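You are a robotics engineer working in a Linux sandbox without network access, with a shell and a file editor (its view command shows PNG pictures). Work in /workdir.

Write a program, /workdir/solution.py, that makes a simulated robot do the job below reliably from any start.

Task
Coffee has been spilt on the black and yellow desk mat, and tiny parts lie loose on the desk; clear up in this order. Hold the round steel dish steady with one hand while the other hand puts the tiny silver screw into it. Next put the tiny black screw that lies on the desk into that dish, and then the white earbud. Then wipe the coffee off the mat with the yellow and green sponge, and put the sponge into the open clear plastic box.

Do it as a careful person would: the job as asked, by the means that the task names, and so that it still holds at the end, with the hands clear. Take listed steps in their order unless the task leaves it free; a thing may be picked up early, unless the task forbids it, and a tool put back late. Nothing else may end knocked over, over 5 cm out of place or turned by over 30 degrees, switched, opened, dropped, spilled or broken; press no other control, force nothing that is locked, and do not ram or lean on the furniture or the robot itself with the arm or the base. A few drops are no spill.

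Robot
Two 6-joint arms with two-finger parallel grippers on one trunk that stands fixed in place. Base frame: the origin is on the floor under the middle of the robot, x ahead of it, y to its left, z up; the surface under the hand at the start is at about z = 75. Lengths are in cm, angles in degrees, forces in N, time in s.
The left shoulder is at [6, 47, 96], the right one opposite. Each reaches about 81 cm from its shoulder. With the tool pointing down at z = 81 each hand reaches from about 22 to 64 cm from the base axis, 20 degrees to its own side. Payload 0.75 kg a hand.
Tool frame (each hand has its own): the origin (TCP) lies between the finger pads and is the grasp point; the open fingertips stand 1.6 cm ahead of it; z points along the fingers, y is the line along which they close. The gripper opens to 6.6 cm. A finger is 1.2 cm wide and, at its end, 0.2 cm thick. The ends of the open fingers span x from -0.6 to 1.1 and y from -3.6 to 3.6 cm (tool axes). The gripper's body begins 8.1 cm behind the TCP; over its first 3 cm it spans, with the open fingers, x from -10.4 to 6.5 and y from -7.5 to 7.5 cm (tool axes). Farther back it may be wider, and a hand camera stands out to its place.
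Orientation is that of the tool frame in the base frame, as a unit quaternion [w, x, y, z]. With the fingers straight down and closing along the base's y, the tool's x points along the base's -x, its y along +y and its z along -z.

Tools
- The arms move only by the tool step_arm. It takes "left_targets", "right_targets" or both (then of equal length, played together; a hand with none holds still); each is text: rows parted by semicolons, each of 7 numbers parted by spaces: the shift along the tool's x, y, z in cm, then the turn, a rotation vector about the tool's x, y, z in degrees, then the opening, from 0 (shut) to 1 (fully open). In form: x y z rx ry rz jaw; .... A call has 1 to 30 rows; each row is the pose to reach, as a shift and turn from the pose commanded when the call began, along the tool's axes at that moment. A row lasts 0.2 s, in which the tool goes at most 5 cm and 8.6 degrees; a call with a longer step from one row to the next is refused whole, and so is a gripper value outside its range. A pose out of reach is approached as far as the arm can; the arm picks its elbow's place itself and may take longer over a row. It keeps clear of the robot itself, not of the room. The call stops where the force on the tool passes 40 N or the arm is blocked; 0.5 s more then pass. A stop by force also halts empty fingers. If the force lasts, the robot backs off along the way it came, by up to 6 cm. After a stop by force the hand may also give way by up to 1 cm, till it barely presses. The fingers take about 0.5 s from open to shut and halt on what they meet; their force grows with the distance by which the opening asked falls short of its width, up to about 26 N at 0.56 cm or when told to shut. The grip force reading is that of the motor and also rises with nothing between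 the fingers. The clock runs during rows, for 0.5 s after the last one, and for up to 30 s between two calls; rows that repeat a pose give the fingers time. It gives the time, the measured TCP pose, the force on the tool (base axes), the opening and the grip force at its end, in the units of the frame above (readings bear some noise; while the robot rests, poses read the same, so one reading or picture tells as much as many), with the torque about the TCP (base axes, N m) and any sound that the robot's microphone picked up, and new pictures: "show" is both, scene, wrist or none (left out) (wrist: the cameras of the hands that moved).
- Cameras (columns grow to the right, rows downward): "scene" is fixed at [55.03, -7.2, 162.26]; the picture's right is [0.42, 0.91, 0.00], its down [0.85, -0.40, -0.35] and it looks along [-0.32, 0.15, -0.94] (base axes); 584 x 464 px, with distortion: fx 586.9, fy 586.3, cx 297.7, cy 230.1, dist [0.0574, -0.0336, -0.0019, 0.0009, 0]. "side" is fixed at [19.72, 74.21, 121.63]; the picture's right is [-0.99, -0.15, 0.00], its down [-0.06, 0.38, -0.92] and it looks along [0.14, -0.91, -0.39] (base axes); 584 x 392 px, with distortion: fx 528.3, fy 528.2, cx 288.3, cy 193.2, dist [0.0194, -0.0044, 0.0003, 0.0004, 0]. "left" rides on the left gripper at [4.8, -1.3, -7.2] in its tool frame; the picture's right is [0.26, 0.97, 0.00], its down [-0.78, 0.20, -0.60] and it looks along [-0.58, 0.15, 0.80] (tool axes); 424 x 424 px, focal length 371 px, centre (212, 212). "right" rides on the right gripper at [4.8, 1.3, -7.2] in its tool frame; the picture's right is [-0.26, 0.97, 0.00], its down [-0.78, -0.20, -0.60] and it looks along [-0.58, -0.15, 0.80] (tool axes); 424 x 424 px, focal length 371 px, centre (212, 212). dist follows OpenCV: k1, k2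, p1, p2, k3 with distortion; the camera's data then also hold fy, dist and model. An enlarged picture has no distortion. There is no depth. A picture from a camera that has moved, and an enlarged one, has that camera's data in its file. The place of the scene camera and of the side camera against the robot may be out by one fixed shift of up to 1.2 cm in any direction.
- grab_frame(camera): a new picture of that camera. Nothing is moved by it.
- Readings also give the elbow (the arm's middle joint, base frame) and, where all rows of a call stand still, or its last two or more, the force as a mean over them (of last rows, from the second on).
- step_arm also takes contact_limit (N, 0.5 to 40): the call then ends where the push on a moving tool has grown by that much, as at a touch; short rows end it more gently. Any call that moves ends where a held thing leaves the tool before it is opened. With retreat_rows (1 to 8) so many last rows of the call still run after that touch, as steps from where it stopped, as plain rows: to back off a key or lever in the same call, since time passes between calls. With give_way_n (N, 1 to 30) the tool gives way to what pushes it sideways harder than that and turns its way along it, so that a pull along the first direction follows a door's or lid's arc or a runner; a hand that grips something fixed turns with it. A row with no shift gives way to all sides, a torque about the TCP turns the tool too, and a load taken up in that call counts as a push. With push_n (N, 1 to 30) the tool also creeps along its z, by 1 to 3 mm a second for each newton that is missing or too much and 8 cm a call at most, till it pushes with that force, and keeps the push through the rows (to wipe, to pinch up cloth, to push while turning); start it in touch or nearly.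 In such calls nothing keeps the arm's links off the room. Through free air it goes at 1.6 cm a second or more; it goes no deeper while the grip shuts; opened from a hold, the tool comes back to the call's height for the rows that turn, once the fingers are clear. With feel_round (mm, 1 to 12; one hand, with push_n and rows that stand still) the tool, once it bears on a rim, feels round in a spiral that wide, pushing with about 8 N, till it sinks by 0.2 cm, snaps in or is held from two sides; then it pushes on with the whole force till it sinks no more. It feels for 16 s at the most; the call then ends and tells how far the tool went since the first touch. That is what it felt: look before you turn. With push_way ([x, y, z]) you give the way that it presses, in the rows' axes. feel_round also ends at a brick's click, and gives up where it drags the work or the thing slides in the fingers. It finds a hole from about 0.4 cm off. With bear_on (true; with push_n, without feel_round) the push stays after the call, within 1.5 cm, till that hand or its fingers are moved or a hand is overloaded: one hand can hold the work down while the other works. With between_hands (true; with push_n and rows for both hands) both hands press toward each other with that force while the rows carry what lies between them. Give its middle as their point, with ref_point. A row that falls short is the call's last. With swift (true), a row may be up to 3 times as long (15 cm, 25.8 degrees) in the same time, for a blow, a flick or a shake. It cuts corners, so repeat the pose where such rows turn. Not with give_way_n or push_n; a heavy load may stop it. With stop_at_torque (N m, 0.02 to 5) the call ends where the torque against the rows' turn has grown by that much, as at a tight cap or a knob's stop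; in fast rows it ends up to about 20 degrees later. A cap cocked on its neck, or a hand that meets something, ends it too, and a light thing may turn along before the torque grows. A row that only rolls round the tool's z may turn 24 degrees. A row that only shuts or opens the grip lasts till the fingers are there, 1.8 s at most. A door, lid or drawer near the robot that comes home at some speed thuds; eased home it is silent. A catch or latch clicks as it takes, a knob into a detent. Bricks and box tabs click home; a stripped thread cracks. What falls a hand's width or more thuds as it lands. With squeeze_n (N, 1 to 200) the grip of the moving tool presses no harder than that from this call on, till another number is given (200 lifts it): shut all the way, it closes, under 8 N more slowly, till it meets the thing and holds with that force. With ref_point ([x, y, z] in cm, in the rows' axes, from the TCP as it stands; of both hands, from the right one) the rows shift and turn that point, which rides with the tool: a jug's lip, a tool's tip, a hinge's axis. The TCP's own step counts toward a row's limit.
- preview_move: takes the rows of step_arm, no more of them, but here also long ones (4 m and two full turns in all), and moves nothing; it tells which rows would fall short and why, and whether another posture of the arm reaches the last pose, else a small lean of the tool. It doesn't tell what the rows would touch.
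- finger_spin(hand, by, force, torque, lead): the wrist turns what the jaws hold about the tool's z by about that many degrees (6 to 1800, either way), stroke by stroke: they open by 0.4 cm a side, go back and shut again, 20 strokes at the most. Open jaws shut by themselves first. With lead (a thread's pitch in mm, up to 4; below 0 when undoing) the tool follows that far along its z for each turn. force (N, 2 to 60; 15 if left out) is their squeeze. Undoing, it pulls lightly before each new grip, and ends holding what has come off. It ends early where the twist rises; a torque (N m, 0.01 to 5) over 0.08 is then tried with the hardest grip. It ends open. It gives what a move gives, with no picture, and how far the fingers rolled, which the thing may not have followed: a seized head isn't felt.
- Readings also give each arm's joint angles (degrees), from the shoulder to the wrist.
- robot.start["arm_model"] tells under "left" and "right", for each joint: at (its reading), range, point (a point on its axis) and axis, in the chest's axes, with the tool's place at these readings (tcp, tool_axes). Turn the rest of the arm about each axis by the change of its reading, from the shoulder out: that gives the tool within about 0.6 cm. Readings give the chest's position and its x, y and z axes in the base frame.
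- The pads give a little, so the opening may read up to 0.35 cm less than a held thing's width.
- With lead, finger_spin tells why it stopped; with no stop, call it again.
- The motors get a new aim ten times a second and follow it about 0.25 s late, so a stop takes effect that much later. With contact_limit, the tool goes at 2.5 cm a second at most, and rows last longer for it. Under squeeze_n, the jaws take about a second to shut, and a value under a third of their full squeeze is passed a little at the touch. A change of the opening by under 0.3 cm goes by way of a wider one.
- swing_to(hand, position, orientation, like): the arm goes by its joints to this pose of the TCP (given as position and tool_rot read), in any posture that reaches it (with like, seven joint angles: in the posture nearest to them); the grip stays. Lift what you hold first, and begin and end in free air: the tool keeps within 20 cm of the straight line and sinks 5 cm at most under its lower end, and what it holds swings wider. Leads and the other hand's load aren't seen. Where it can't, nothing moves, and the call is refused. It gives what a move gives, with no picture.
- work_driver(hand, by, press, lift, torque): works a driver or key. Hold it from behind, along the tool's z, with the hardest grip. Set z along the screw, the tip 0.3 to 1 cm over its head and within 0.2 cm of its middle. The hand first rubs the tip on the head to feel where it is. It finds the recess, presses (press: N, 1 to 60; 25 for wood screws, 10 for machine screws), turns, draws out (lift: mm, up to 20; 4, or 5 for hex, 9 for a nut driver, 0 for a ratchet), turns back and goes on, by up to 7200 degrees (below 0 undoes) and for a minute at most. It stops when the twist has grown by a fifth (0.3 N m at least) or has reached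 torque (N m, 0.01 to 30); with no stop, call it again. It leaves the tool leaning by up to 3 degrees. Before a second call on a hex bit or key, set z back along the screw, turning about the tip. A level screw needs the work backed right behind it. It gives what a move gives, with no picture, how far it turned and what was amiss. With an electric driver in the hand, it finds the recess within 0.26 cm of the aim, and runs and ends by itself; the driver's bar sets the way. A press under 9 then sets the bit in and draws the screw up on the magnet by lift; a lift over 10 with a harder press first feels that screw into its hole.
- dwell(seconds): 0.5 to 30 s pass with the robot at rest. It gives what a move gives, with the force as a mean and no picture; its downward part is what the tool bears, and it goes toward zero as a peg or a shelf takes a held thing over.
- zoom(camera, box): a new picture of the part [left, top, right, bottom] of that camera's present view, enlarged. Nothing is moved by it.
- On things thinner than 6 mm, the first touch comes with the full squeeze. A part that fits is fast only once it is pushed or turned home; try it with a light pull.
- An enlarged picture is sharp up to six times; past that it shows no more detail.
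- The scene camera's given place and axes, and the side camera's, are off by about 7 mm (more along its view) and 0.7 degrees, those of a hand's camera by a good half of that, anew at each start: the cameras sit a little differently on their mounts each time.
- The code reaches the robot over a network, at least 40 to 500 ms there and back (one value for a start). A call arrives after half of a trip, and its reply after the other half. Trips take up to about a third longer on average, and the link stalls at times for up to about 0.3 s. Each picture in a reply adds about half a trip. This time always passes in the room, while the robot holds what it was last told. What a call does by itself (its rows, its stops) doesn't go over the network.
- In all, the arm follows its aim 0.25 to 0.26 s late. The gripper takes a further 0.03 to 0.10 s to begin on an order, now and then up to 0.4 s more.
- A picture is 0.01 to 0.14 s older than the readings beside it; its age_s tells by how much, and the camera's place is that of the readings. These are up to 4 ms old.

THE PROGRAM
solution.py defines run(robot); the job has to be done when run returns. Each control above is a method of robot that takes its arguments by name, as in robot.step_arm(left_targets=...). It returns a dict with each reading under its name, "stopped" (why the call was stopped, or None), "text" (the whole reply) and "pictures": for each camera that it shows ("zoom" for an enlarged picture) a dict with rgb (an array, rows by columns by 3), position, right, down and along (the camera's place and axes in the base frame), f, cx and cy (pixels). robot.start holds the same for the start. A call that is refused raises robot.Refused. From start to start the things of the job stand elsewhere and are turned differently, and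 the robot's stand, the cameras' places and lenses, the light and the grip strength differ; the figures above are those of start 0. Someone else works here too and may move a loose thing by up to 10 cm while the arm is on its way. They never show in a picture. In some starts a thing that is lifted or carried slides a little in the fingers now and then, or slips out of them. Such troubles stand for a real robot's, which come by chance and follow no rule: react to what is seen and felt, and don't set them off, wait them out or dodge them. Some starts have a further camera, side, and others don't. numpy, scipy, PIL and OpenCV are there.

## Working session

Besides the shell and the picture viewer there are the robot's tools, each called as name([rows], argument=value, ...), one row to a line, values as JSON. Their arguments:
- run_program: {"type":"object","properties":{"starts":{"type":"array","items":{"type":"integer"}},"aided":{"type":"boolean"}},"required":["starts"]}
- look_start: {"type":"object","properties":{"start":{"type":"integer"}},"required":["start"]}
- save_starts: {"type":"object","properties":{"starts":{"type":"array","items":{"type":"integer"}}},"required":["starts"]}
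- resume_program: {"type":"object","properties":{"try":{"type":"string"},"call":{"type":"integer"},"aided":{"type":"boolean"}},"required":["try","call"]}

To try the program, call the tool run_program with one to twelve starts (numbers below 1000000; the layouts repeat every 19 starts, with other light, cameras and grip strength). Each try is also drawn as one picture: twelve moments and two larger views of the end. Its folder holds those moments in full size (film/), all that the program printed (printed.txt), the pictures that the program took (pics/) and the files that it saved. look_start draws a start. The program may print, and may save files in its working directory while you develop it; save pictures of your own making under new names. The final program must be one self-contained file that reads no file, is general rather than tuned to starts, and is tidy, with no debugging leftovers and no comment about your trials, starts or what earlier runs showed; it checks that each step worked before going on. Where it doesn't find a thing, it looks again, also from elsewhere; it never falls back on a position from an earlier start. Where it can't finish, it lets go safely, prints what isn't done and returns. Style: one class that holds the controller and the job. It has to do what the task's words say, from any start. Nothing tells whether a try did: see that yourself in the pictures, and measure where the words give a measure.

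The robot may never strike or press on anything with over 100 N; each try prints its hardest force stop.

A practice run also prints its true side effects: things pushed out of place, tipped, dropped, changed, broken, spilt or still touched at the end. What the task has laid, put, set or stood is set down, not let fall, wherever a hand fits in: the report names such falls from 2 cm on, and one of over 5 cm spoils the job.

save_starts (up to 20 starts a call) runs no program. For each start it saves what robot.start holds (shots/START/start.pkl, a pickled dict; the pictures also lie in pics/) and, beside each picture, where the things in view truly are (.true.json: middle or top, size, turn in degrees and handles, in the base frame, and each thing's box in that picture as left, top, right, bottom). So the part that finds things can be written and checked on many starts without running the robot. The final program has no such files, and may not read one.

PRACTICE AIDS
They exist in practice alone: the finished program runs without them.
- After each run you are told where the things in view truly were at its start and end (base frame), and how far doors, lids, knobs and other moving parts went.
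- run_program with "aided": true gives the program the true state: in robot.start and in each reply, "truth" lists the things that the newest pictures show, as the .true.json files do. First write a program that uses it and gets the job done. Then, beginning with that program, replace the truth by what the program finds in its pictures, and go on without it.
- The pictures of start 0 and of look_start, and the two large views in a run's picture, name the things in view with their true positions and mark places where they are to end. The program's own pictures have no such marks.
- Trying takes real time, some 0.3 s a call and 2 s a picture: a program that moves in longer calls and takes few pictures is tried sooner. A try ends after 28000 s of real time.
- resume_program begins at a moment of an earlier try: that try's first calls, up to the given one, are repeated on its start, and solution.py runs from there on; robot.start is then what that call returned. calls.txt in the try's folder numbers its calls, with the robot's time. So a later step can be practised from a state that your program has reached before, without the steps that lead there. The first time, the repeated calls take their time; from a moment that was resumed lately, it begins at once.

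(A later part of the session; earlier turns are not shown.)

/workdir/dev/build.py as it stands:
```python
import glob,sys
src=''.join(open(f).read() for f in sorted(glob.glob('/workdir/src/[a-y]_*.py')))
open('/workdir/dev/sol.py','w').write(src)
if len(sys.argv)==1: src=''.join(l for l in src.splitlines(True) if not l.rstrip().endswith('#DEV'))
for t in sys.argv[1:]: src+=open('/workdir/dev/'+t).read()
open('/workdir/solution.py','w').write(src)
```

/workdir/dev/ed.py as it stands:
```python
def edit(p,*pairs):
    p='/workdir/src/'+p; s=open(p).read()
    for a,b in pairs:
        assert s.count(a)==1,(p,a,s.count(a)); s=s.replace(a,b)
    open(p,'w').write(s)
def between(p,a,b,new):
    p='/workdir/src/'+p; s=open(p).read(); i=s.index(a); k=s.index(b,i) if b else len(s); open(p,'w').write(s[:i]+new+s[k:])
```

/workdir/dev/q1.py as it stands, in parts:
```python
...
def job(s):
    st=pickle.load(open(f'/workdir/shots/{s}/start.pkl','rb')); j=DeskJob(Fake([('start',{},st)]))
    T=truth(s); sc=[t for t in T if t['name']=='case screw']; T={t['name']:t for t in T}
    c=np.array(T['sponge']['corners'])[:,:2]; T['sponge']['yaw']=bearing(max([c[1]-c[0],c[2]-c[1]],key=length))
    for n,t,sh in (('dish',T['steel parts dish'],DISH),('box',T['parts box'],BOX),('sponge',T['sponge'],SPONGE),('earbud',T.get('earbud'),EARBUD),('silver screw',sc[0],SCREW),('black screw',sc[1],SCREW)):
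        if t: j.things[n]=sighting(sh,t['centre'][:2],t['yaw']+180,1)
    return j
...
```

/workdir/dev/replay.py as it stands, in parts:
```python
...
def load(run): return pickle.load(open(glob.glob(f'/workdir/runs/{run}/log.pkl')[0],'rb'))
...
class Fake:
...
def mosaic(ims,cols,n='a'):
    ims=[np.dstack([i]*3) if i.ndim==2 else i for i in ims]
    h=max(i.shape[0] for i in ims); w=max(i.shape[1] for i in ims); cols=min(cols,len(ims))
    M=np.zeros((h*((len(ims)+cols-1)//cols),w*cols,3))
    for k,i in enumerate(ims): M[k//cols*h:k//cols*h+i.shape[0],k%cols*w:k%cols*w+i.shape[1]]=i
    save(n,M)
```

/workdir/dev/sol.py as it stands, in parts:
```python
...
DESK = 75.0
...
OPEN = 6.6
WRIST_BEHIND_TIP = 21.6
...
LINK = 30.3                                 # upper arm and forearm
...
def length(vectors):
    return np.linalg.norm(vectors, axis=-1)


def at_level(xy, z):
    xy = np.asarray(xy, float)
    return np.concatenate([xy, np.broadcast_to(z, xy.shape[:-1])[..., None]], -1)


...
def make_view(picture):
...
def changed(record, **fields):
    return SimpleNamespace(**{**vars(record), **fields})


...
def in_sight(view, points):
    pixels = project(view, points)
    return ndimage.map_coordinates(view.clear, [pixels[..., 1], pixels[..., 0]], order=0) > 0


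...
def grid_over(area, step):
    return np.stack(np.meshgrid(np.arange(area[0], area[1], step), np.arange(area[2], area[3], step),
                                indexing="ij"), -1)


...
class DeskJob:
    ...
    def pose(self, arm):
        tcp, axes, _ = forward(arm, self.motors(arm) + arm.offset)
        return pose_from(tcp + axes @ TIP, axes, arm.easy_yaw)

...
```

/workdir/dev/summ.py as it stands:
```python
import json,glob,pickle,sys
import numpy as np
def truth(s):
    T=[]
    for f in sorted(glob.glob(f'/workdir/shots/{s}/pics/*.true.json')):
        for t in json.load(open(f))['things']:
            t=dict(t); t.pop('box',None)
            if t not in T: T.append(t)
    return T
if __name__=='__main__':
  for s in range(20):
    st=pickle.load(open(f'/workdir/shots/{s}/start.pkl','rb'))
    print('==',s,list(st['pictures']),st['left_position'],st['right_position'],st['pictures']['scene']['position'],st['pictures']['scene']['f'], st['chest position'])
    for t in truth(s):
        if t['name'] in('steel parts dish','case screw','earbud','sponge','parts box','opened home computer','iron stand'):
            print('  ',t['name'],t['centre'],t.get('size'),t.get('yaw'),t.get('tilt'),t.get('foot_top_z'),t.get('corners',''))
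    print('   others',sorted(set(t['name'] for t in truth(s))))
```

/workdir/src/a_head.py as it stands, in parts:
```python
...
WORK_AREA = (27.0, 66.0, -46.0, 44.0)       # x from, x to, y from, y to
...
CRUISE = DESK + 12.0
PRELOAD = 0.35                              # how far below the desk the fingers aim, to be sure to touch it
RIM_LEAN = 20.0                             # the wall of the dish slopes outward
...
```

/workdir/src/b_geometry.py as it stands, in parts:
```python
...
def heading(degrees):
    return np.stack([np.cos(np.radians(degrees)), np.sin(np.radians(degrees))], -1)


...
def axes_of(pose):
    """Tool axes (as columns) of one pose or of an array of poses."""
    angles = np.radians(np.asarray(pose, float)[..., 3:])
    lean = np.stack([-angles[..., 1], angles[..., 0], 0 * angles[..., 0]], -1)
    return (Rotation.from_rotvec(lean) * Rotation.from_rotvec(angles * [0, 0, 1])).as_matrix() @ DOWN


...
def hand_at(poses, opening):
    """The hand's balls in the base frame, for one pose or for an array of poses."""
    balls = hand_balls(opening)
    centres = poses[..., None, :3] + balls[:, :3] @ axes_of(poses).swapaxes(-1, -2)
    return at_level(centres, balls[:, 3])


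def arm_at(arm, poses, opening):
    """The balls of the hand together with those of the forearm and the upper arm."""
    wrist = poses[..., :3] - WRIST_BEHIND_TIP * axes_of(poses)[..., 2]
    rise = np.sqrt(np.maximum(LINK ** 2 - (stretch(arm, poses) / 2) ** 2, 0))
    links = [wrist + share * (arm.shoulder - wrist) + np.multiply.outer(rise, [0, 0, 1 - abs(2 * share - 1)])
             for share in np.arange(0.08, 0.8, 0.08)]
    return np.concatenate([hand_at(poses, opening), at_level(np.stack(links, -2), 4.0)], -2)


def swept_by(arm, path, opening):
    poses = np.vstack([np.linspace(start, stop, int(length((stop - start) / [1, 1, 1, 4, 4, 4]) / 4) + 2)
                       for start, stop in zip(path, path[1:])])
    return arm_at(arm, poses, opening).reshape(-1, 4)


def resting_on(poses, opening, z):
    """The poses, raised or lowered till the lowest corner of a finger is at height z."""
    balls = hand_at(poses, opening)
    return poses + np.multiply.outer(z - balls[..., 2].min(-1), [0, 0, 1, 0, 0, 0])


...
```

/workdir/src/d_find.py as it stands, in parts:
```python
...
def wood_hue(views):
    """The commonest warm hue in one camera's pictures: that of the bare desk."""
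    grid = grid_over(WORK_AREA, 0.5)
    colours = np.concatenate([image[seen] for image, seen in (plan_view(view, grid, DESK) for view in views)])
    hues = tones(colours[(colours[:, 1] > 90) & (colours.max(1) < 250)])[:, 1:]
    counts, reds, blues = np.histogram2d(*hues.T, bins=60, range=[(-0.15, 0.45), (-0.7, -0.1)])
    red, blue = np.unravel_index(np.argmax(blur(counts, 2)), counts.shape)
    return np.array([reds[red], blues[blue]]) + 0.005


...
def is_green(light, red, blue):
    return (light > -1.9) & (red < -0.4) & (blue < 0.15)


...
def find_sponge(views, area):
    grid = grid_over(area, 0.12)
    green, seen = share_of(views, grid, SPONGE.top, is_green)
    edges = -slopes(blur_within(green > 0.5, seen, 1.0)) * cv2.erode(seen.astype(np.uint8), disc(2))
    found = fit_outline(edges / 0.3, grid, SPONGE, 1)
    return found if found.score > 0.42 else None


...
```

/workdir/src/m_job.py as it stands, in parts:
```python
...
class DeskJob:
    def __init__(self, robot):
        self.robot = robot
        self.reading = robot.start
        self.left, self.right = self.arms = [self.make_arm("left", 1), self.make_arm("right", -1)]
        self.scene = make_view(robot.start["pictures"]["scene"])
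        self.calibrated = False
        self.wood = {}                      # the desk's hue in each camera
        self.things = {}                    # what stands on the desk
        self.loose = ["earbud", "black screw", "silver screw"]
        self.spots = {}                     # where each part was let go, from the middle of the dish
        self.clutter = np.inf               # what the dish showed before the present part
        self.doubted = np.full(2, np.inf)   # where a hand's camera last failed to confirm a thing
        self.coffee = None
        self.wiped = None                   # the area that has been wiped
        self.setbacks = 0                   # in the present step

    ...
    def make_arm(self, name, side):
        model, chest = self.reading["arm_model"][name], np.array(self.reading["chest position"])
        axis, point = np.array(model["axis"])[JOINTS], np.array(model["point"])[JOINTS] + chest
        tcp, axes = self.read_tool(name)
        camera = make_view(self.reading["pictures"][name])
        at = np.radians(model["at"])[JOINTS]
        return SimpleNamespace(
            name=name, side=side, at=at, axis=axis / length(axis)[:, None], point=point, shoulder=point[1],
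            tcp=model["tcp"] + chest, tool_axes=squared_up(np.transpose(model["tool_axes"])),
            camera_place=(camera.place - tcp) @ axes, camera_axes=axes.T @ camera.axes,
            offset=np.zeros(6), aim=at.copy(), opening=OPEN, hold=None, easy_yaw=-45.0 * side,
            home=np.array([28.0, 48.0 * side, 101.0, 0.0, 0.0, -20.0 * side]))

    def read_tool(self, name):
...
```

save_starts(starts=[140,141,142,143,144,145,146,147,148,149,150,151,152,153,154,155,156,157,158,159])

```text
shots/140: start.pkl, pics/000_scene.true.json, pics/000_right.true.json, pics/000_left.true.json, pics/000_side.true.json
shots/141: start.pkl, pics/000_scene.true.json, pics/000_right.true.json, pics/000_left.true.json, pics/000_side.true.json
shots/142: start.pkl, pics/000_scene.true.json, pics/000_right.true.json, pics/000_left.true.json, pics/000_side.true.json
shots/143: start.pkl, pics/000_scene.true.json, pics/000_right.true.json, pics/000_left.true.json, pics/000_side.true.json
shots/144: start.pkl, pics/000_scene.true.json, pics/000_right.true.json, pics/000_left.true.json, pics/000_side.true.json
shots/145: start.pkl, pics/000_scene.true.json, pics/000_right.true.json, pics/000_left.true.json, pics/000_side.true.json
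shots/146: start.pkl, pics/000_scene.true.json, pics/000_right.true.json, pics/000_left.true.json, pics/000_side.true.json
shots/147: start.pkl, pics/000_scene.true.json, pics/000_right.true.json, pics/000_left.true.json, pics/000_side.true.json
shots/148: start.pkl, pics/000_scene.true.json, pics/000_right.true.json, pics/000_left.true.json, pics/000_side.true.json
shots/149: start.pkl, pics/000_scene.true.json, pics/000_right.true.json, pics/000_left.true.json, pics/000_side.true.json
shots/150: start.pkl, pics/000_scene.true.json, pics/000_right.true.json, pics/000_left.true.json, pics/000_side.true.json
shots/151: start.pkl, pics/000_scene.true.json, pics/000_right.true.json, pics/000_left.true.json, pics/000_side.true.json
shots/152: start.pkl, pics/000_scene.true.json, pics/000_right.true.json, pics/000_left.true.json, pics/000_side.true.json
shots/153: start.pkl, pics/000_scene.true.json, pics/000_right.true.json, pics/000_left.true.json, pics/000_side.true.json
shots/154: start.pkl, pics/000_scene.true.json, pics/000_right.true.json, pics/000_left.true.json, pics/000_side.true.json
shots/155: start.pkl, pics/000_scene.true.json, pics/000_right.true.json, pics/000_left.true.json, pics/000_side.true.json
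shots/156: start.pkl, pics/000_scene.true.json, pics/000_right.true.json, pics/000_left.true.json, pics/000_side.true.json
shots/157: start.pkl, pics/000_scene.true.json, pics/000_right.true.json, pics/000_left.true.json, pics/000_side.true.json
shots/158: start.pkl, pics/000_scene.true.json, pics/000_right.true.json, pics/000_left.true.json, pics/000_side.true.json
shots/159: start.pkl, pics/000_scene.true.json, pics/000_right.true.json, pics/000_left.true.json, pics/000_side.true.json
```

save_starts(starts=[160,161,162,163,164,165,166,167,168,169,170,171,172,173,174,175,176,177,178,179])

```text
shots/160: start.pkl, pics/000_scene.true.json, pics/000_right.true.json, pics/000_left.true.json, pics/000_side.true.json
shots/161: start.pkl, pics/000_scene.true.json, pics/000_right.true.json, pics/000_left.true.json, pics/000_side.true.json
shots/162: start.pkl, pics/000_scene.true.json, pics/000_right.true.json, pics/000_left.true.json, pics/000_side.true.json
shots/163: start.pkl, pics/000_scene.true.json, pics/000_right.true.json, pics/000_left.true.json, pics/000_side.true.json
shots/164: start.pkl, pics/000_scene.true.json, pics/000_right.true.json, pics/000_left.true.json, pics/000_side.true.json
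shots/165: start.pkl, pics/000_scene.true.json, pics/000_right.true.json, pics/000_left.true.json, pics/000_side.true.json
shots/166: start.pkl, pics/000_scene.true.json, pics/000_right.true.json, pics/000_left.true.json, pics/000_side.true.json
shots/167: start.pkl, pics/000_scene.true.json, pics/000_right.true.json, pics/000_left.true.json, pics/000_side.true.json
shots/168: start.pkl, pics/000_scene.true.json, pics/000_right.true.json, pics/000_left.true.json, pics/000_side.true.json
shots/169: start.pkl, pics/000_scene.true.json, pics/000_right.true.json, pics/000_left.true.json, pics/000_side.true.json
shots/170: start.pkl, pics/000_scene.true.json, pics/000_right.true.json, pics/000_left.true.json, pics/000_side.true.json
shots/171: start.pkl, pics/000_scene.true.json, pics/000_right.true.json, pics/000_left.true.json, pics/000_side.true.json
shots/172: start.pkl, pics/000_scene.true.json, pics/000_right.true.json, pics/000_left.true.json, pics/000_side.true.json
shots/173: start.pkl, pics/000_scene.true.json, pics/000_right.true.json, pics/000_left.true.json, pics/000_side.true.json
shots/174: start.pkl, pics/000_scene.true.json, pics/000_right.true.json, pics/000_left.true.json, pics/000_side.true.json
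shots/175: start.pkl, pics/000_scene.true.json, pics/000_right.true.json, pics/000_left.true.json, pics/000_side.true.json
shots/176: start.pkl, pics/000_scene.true.json, pics/000_right.true.json, pics/000_left.true.json, pics/000_side.true.json
shots/177: start.pkl, pics/000_scene.true.json, pics/000_right.true.json, pics/000_left.true.json, pics/000_side.true.json
shots/178: start.pkl, pics/000_scene.true.json, pics/000_right.true.json, pics/000_left.true.json, pics/000_side.true.json
shots/179: start.pkl, pics/000_scene.true.json, pics/000_right.true.json, pics/000_left.true.json, pics/000_side.true.json
```

```bash
cd /workdir/dev; cat > d8.py <<'E'
from q1 import *
ims=[]; D=[]
for s in [*range(20),*range(100,180)]:
    st=pickle.load(open(f'/workdir/shots/{s}/start.pkl','rb')); v=make_view(st['pictures']['scene'])
    d=length(v.place-[55,-7,162]); D.append(d)
    if d>22:
        print(s,v.place,v.axes[:,2],v.focal[0].round(),v.rgb.shape[:2],list(st['pictures']),'cover %.2f'%in_sight(v,at_level(grid_over((30,56,-36,32),1),DESK)).mean())
        im=v.rgb.copy(); cv2.putText(im,str(s),(3,25),0,1,(255,0,0),2); ims.append(cv2.resize(im,None,fx=.6,fy=.6,interpolation=cv2.INTER_AREA))
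print(np.sort(D).round())
mosaic(ims,4)
E
python3 d8.py
```

```text
3 [ 24.87  20.02 166.6 ] [ 0.11 -0.16 -0.98] 617.0 (464, 584) ['scene', 'right', 'left', 'side'] cover 0.97
5 [ 40.99  12.82 173.13] [-0.1  -0.12 -0.99] 611.0 (464, 584) ['scene', 'right', 'left', 'side'] cover 0.99
7 [ 90.91 -46.46 110.06] [-0.76  0.6  -0.26] 544.0 (464, 584) ['scene', 'right', 'left', 'side'] cover 0.94
17 [ 33.26   8.71 173.46] [ 0.05 -0.18 -0.98] 614.0 (464, 584) ['scene', 'right', 'left', 'side'] cover 0.97
18 [ 17.58  20.26 164.46] [ 0.2  -0.22 -0.96] 617.0 (464, 584) ['scene', 'right', 'left', 'side'] cover 1.00
100 [ 58.07  13.59 169.47] [-0.28 -0.14 -0.95] 617.0 (464, 584) ['scene', 'right', 'left', 'side'] cover 1.00
105 [ 40.85  14.59 168.4 ] [-0.13 -0.15 -0.98] 617.0 (464, 584) ['scene', 'right', 'left', 'side'] cover 0.97
109 [ 84.47  -1.29 153.11] [-0.63  0.01 -0.78] 612.0 (464, 584) ['scene', 'right', 'left', 'side'] cover 1.00
111 [ 30.81  64.89 151.35] [ 0.   -0.64 -0.77] 617.0 (464, 584) ['scene', 'right', 'left', 'side'] cover 1.00
114 [ 31.64  11.99 167.88] [-0.01 -0.08 -1.  ] 617.0 (464, 584) ['scene', 'right', 'left', 'side'] cover 0.94
116 [ 36.01   5.01 167.51] [-0.08  0.02 -1.  ] 583.0 (464, 584) ['scene', 'right', 'left', 'side'] cover 1.00
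118 [ 63.2   57.11 145.68] [-0.35 -0.64 -0.68] 617.0 (464, 584) ['scene', 'right', 'left', 'side'] cover 0.95
119 [ 50.3   13.53 171.61] [-0.21 -0.15 -0.97] 617.0 (464, 584) ['scene', 'right', 'left', 'side'] cover 0.98
121 [ 83.2    0.19 151.34] [-0.62 -0.   -0.78] 607.0 (464, 584) ['scene', 'right', 'left', 'side'] cover 1.00
122 [ 40.3   10.94 168.16] [-0.12 -0.1  -0.99] 611.0 (464, 584) ['scene', 'right', 'left', 'side'] cover 0.99
123 [  9.6   21.37 166.65] [ 0.28 -0.2  -0.94] 617.0 (464, 584) ['scene', 'right', 'left', 'side'] cover 1.00
125 [ 57.35  15.52 163.59] [-0.33 -0.19 -0.92] 605.0 (464, 584) ['scene', 'right', 'left', 'side'] cover 0.95
128 [ 37.13  13.98 173.33] [-0.08 -0.14 -0.99] 617.0 (464, 584) ['scene', 'right', 'left', 'side'] cover 0.99
130 [ 84.59  41.72 142.89] [-0.62 -0.46 -0.64] 582.0 (464, 584) ['scene', 'right', 'left', 'side'] cover 0.97
133 [ 36.62  67.89 134.74] [-0.07 -0.82 -0.57] 578.0 (464, 584) ['scene', 'right', 'left', 'side'] cover 0.95
135 [ 53.32  21.16 161.98] [-0.3  -0.25 -0.92] 600.0 (464, 584) ['scene', 'right', 'left', 'side'] cover 0.93
136 [ 41.68  11.65 166.82] [-0.12 -0.07 -0.99] 562.0 (464, 584) ['scene', 'right', 'left', 'side'] cover 1.00
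137 [ 18.14   9.9  175.04] [ 0.16 -0.09 -0.98] 617.0 (464, 584) ['scene', 'right', 'left', 'side'] cover 1.00
138 [ 18.94   8.1  172.37] [ 0.17 -0.06 -0.98] 617.0 (464, 584) ['scene', 'right', 'left', 'side'] cover 1.00
139 [-11.95  39.13 143.75] [ 0.59 -0.5  -0.64] 617.0 (464, 584) ['scene', 'right', 'left', 'side'] cover 0.99
140 [ 41.16  12.18 169.48] [-0.09 -0.15 -0.98] 611.0 (464, 584) ['scene', 'right', 'left', 'side'] cover 0.98
145 [ -4.84  38.09 149.71] [ 0.55 -0.44 -0.71] 617.0 (464, 584) ['scene', 'right', 'left', 'side'] cover 0.99
146 [ 18.42  10.21 169.23] [ 0.16 -0.07 -0.98] 601.0 (464, 584) ['scene', 'right', 'left', 'side'] cover 1.00
147 [ 76.99  44.65 141.3 ] [-0.54 -0.54 -0.65] 568.0 (464, 584) ['scene', 'right', 'left', 'side'] cover 0.95
149 [ 78.19   8.16 158.83] [-0.55  0.04 -0.84] 595.0 (464, 584) ['scene', 'right', 'left', 'side'] cover 0.95
150 [ 39.67  14.34 171.96] [-0.05 -0.19 -0.98] 617.0 (464, 584) ['scene', 'right', 'left', 'side'] cover 0.98
152 [ 15.47  13.41 166.31] [ 0.19 -0.14 -0.97] 617.0 (464, 584) ['scene', 'right', 'left', 'side'] cover 1.00
153 [ 92.61 -11.66 144.1 ] [-0.7   0.15 -0.7 ] 603.0 (464, 584) ['scene', 'right', 'left', 'side'] cover 1.00
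155 [ 42.18  23.34 165.3 ] [-0.16 -0.2  -0.97] 578.0 (464, 584) ['scene', 'right', 'left', 'side'] cover 0.99
158 [ -6.92  35.82 149.8 ] [ 0.52 -0.46 -0.71] 617.0 (464, 584) ['scene', 'right', 'left', 'side'] cover 0.99
159 [ 88.8   33.44 132.86] [-0.69 -0.45 -0.57] 592.0 (464, 584) ['scene', 'right', 'left', 'side'] cover 0.94
160 [ 50.1   54.5  144.66] [-0.25 -0.64 -0.73] 573.0 (464, 584) ['scene', 'right', 'left', 'side'] cover 0.95
168 [ 59.33  14.4  169.05] [-0.37 -0.09 -0.93] 603.0 (464, 584) ['scene', 'right', 'left', 'side'] cover 0.99
170 [ 10.78  15.83 163.56] [ 0.28 -0.17 -0.95] 594.0 (464, 584) ['scene', 'right', 'left', 'side'] cover 1.00
173 [  6.8   18.87 162.61] [ 0.35 -0.2  -0.91] 617.0 (464, 584) ['scene', 'right', 'left', 'side'] cover 1.00
174 [ 42.33  15.98 166.61] [-0.15 -0.12 -0.98] 581.0 (464, 584) ['scene', 'right', 'left', 'side'] cover 0.99
176 [ 48.59  74.31 133.08] [-0.2  -0.82 -0.54] 607.0 (464, 584) ['scene', 'right', 'left', 'side'] cover 0.99
177 [ 15.28  13.87 166.64] [ 0.2  -0.15 -0.97] 617.0 (464, 584) ['scene', 'right', 'left', 'side'] cover 1.00
178 [-14.75  51.63 125.39] [ 0.64 -0.64 -0.42] 617.0 (464, 584) ['scene', 'right', 'left', 'side'] cover 0.99
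179 [ 43.67  15.57 166.93] [-0.18 -0.16 -0.97] 617.0 (464, 584) ['scene', 'right', 'left', 'side'] cover 0.95
[ 0.  4.  4.  5.  5.  6.  6.  7.  7.  8.  8.  9.  9. 10. 10. 11. 11. 11. 11. 11. 12. 12. 12. 12. 15. 15. 15. 15. 15. 16. 16. 16. 16. 16. 16. 16. 17. 17. 17. 17. 18. 18. 19. 19. 19. 19. 19.
 20. 20. 20. 20. 21. 21. 22. 22. 22. 23. 23. 23. 23. 23. 24. 25. 26. 27. 27. 27. 28. 28. 28. 29. 30. 31. 31. 31. 33. 40. 41. 41. 42. 43. 45. 45. 46. 50. 54. 55. 60. 60. 60. 64. 67. 74. 76.
 76. 77. 82. 83. 87. 98.]
```

```bash
cd /workdir/dev; sed -i 's/if d>22/if d>57/; s/fx=.6,fy=.6/fx=.52,fy=.52/; s/mosaic(ims,4)/mosaic(ims,5)/' d8.py; python3 d8.py | cut -c1-4 | tr '\n' ' '
```

```text
7 [  111  118  130  133  139  145  147  158  159  160  176  178  [ 0.  20.  76. 
```

View /workdir/view/a.png

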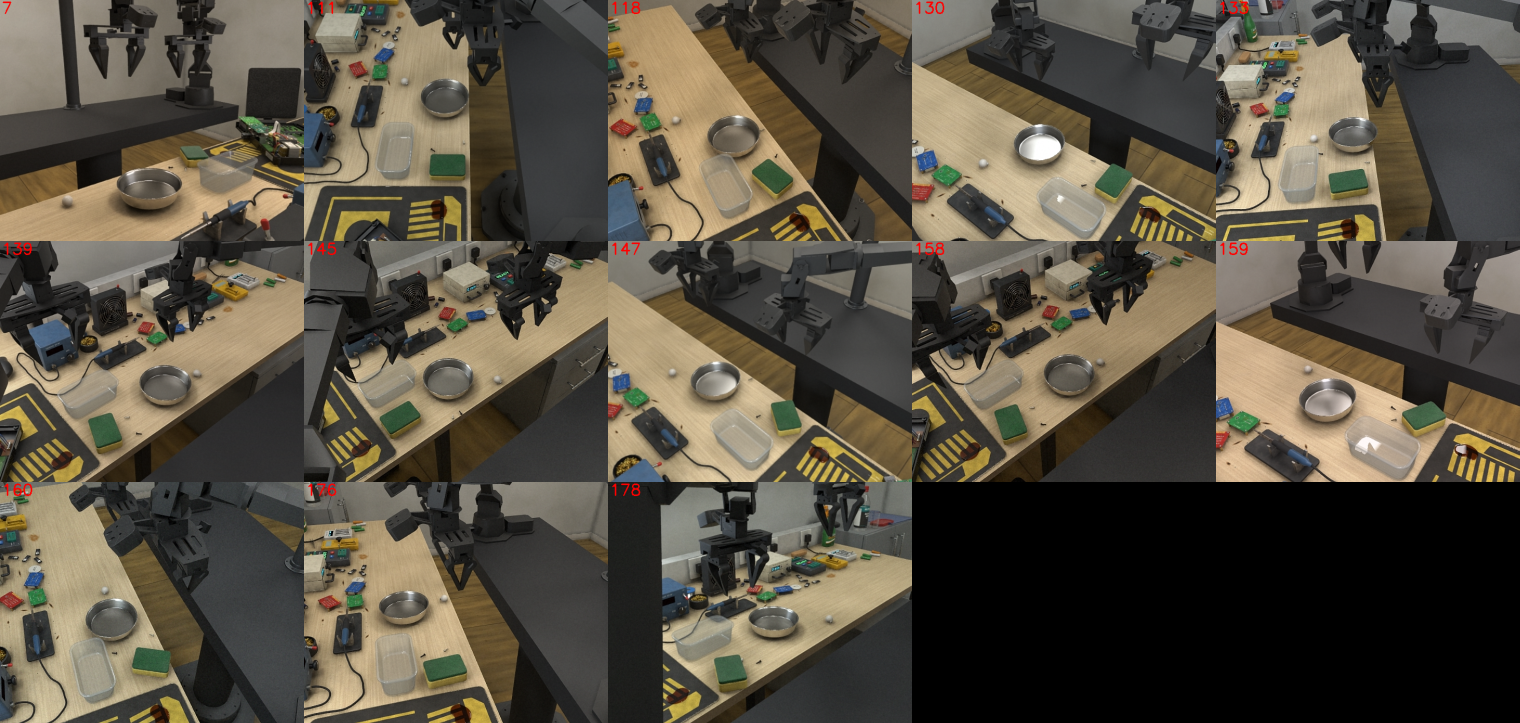

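```bash
cd /workdir/dev; python3 - <<'E'
from ed import *
between('b_geometry.py','def arm_at','def swept_by','''def arm_at(arm, poses, opening):
    """The balls of the hand together with those of the forearm and the upper arm."""
    wrist = poses[..., :3] - WRIST_BEHIND_TIP * axes_of(poses)[..., 2]
    span = arm.shoulder - wrist
    up = np.cross(np.cross(span, [0, 0, 1]), span)
    bend = up * (np.sqrt(np.maximum(LINK ** 2 - length(span) ** 2 / 4, 0)) / length(up))[..., None]
    links = [wrist + share * span + (1 - abs(2 * share - 1)) * bend for share in np.arange(1, 13) / 12]
    return np.concatenate([hand_at(poses, opening), at_level(np.stack(links, -2), 4.0)], -2)


''')
edit('d_find.py',('(light > -1.9) & (red < -0.4) & (blue < 0.15)','(light > -1.9) & (red < -0.25) & (red + blue < -0.15)'),('green > 0.5','green > 0.4'))
E
python3 build.py tail_log.py tail_job.py
cat > d9.py <<'E'
from q1 import *
j=job(0); print(j.reading['arm_model']['left']['range'], arm_at(j.left,j.pose(j.left),6.6)[-7], j.reading['left_elbow'])
G=at_level(grid_over((30,56,-36,32),2),DESK).reshape(-1,3)
def hidden(arm,pose,eye):
    balls=arm_at(arm,pose,OPEN); rays=(G-eye)/length(G-eye)[:,None]
    return (length(np.cross(rays[:,None],balls[:,:3]-eye))<balls[:,3]+3).any(1).mean()
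for s in [*range(20),*range(100,180)]:
    st=pickle.load(open(f'/workdir/shots/{s}/start.pkl','rb')); j=DeskJob(Fake([('start',{},st)]))
    for arm in j.arms:
        h=[hidden(arm,np.r_[arm.shoulder[:2]+22*heading(a*arm.side),z,0,0,(a-20)*arm.side],j.scene.place) for z in (101,93) for a in (0,20,40,60)]
        if h[0]>0.0: print(s,arm.name,j.scene.place.round(),np.array(h))
E
python3 d9.py
```

```text
[[-175.0, 175.0], [-104.0, 70.0], [0.0, 0.0], [2.0, 178.0], [-175.0, 175.0], [-105.0, 126.0], [-175.0, 175.0]] [ 12.96  38.36 124.18   4.  ] [13.29, 38.01, 124.29]
111 left [ 31.  65. 151.] [0.5  0.08 0.   0.   0.21 0.01 0.   0.  ]
133 left [ 37.  68. 135.] [0.75 0.31 0.   0.   0.36 0.05 0.   0.  ]
160 left [ 50.  54. 145.] [0.02 0.   0.   0.   0.02 0.   0.   0.  ]
176 left [ 49.  74. 133.] [0.04 0.   0.   0.   0.11 0.02 0.   0.  ]
178 left [-15.  52. 125.] [0.52 0.67 0.67 0.58 0.37 0.45 0.48 0.46]
```

```bash
cd /workdir/dev; sed -i 's/+22\*heading(a\*arm.side),z,/+r*heading(a*arm.side),z,/; s/for z in (101,93) for a in (0,20,40,60)/for z in (101,95) for r in (22,38) for a in (0,20,45)/' d9.py; python3 d9.py
```

```text
[[-175.0, 175.0], [-104.0, 70.0], [0.0, 0.0], [2.0, 178.0], [-175.0, 175.0], [-105.0, 126.0], [-175.0, 175.0]] [ 12.96  38.36 124.18   4.  ] [13.29, 38.01, 124.29]
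111 left [ 31.  65. 151.] [0.5  0.08 0.   0.61 0.14 0.   0.27 0.02 0.   0.45 0.05 0.  ]
133 left [ 37.  68. 135.] [0.75 0.31 0.   0.96 1.   0.   0.43 0.08 0.   0.98 0.59 0.  ]
160 left [ 50.  54. 145.] [0.02 0.   0.   0.43 0.   0.   0.02 0.   0.   0.23 0.   0.  ]
176 left [ 49.  74. 133.] [0.04 0.   0.   0.99 0.91 0.   0.09 0.03 0.   1.   0.71 0.  ]
178 left [-15.  52. 125.] [0.52 0.67 0.66 0.13 0.1  0.07 0.41 0.51 0.53 0.13 0.09 0.06]
```

View /workdir/shots/7/pics/000_scene.png

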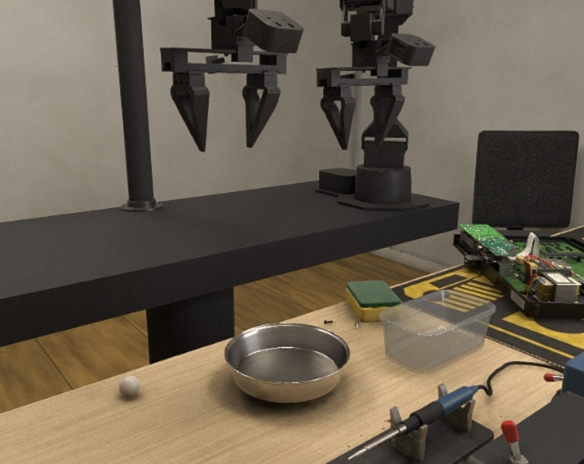

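```bash
cd /workdir/dev; python3 - <<'E'
from ed import *
edit('b_geometry.py',('def resting_on(','''def parking_pose(arm, eye):
    """A pose beside the work area in which the arm hides little of it from this eye."""
    rays = at_level(grid_over(WORK_AREA, 2.0), DESK).reshape(-1, 1, 3) - eye

    def hidden(pose):
        balls = arm_at(arm, pose, OPEN)
        return (length(np.cross(rays, balls[:, :3] - eye)) < balls[:, 3] * length(rays)).any(1).mean().round(1)

    return min(np.array(PARKING_POSES, float) * [1, arm.side, 1, 1, arm.side, arm.side], key=hidden)


def resting_on('''))
edit('a_head.py',('PRELOAD =','PARKING_POSES = (28, 48, 101, 0, 0, -20), (22, 63, 101, 0, 0, 25), (44, 48, 101, 0, 0, -20)    # of the left hand\nPRELOAD ='))
edit('m_job.py',('''        self.left, self.right = self.arms = [self.make_arm("left", 1), self.make_arm("right", -1)]
        self.scene = make_view(robot.start["pictures"]["scene"])
''','''        self.scene = make_view(robot.start["pictures"]["scene"])
        self.left, self.right = self.arms = [self.make_arm("left", 1), self.make_arm("right", -1)]
'''),('        return SimpleNamespace(\n            name=name','        arm = SimpleNamespace(\n            name=name'),
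('''easy_yaw=-45.0 * side,
            home=np.array([28.0, 48.0 * side, 101.0, 0.0, 0.0, -20.0 * side]))
''','''easy_yaw=-45.0 * side)
        return changed(arm, home=parking_pose(arm, self.scene.place))
'''))
E
python3 build.py tail_log.py tail_job.py
python3 - <<'E'
from q1 import *
for s in [*range(20),*range(100,180)]:
    st=pickle.load(open(f'/workdir/shots/{s}/start.pkl','rb')); j=DeskJob(Fake([('start',{},st)]))
    for a in j.arms:
        if a.home[0]!=28: print(s,a.name,a.home)
E
```

```text
111 left [ 22.  63. 101.   0.   0.  25.]
133 left [ 22.  63. 101.   0.   0.  25.]
178 left [ 44.  48. 101.   0.   0. -20.]
```

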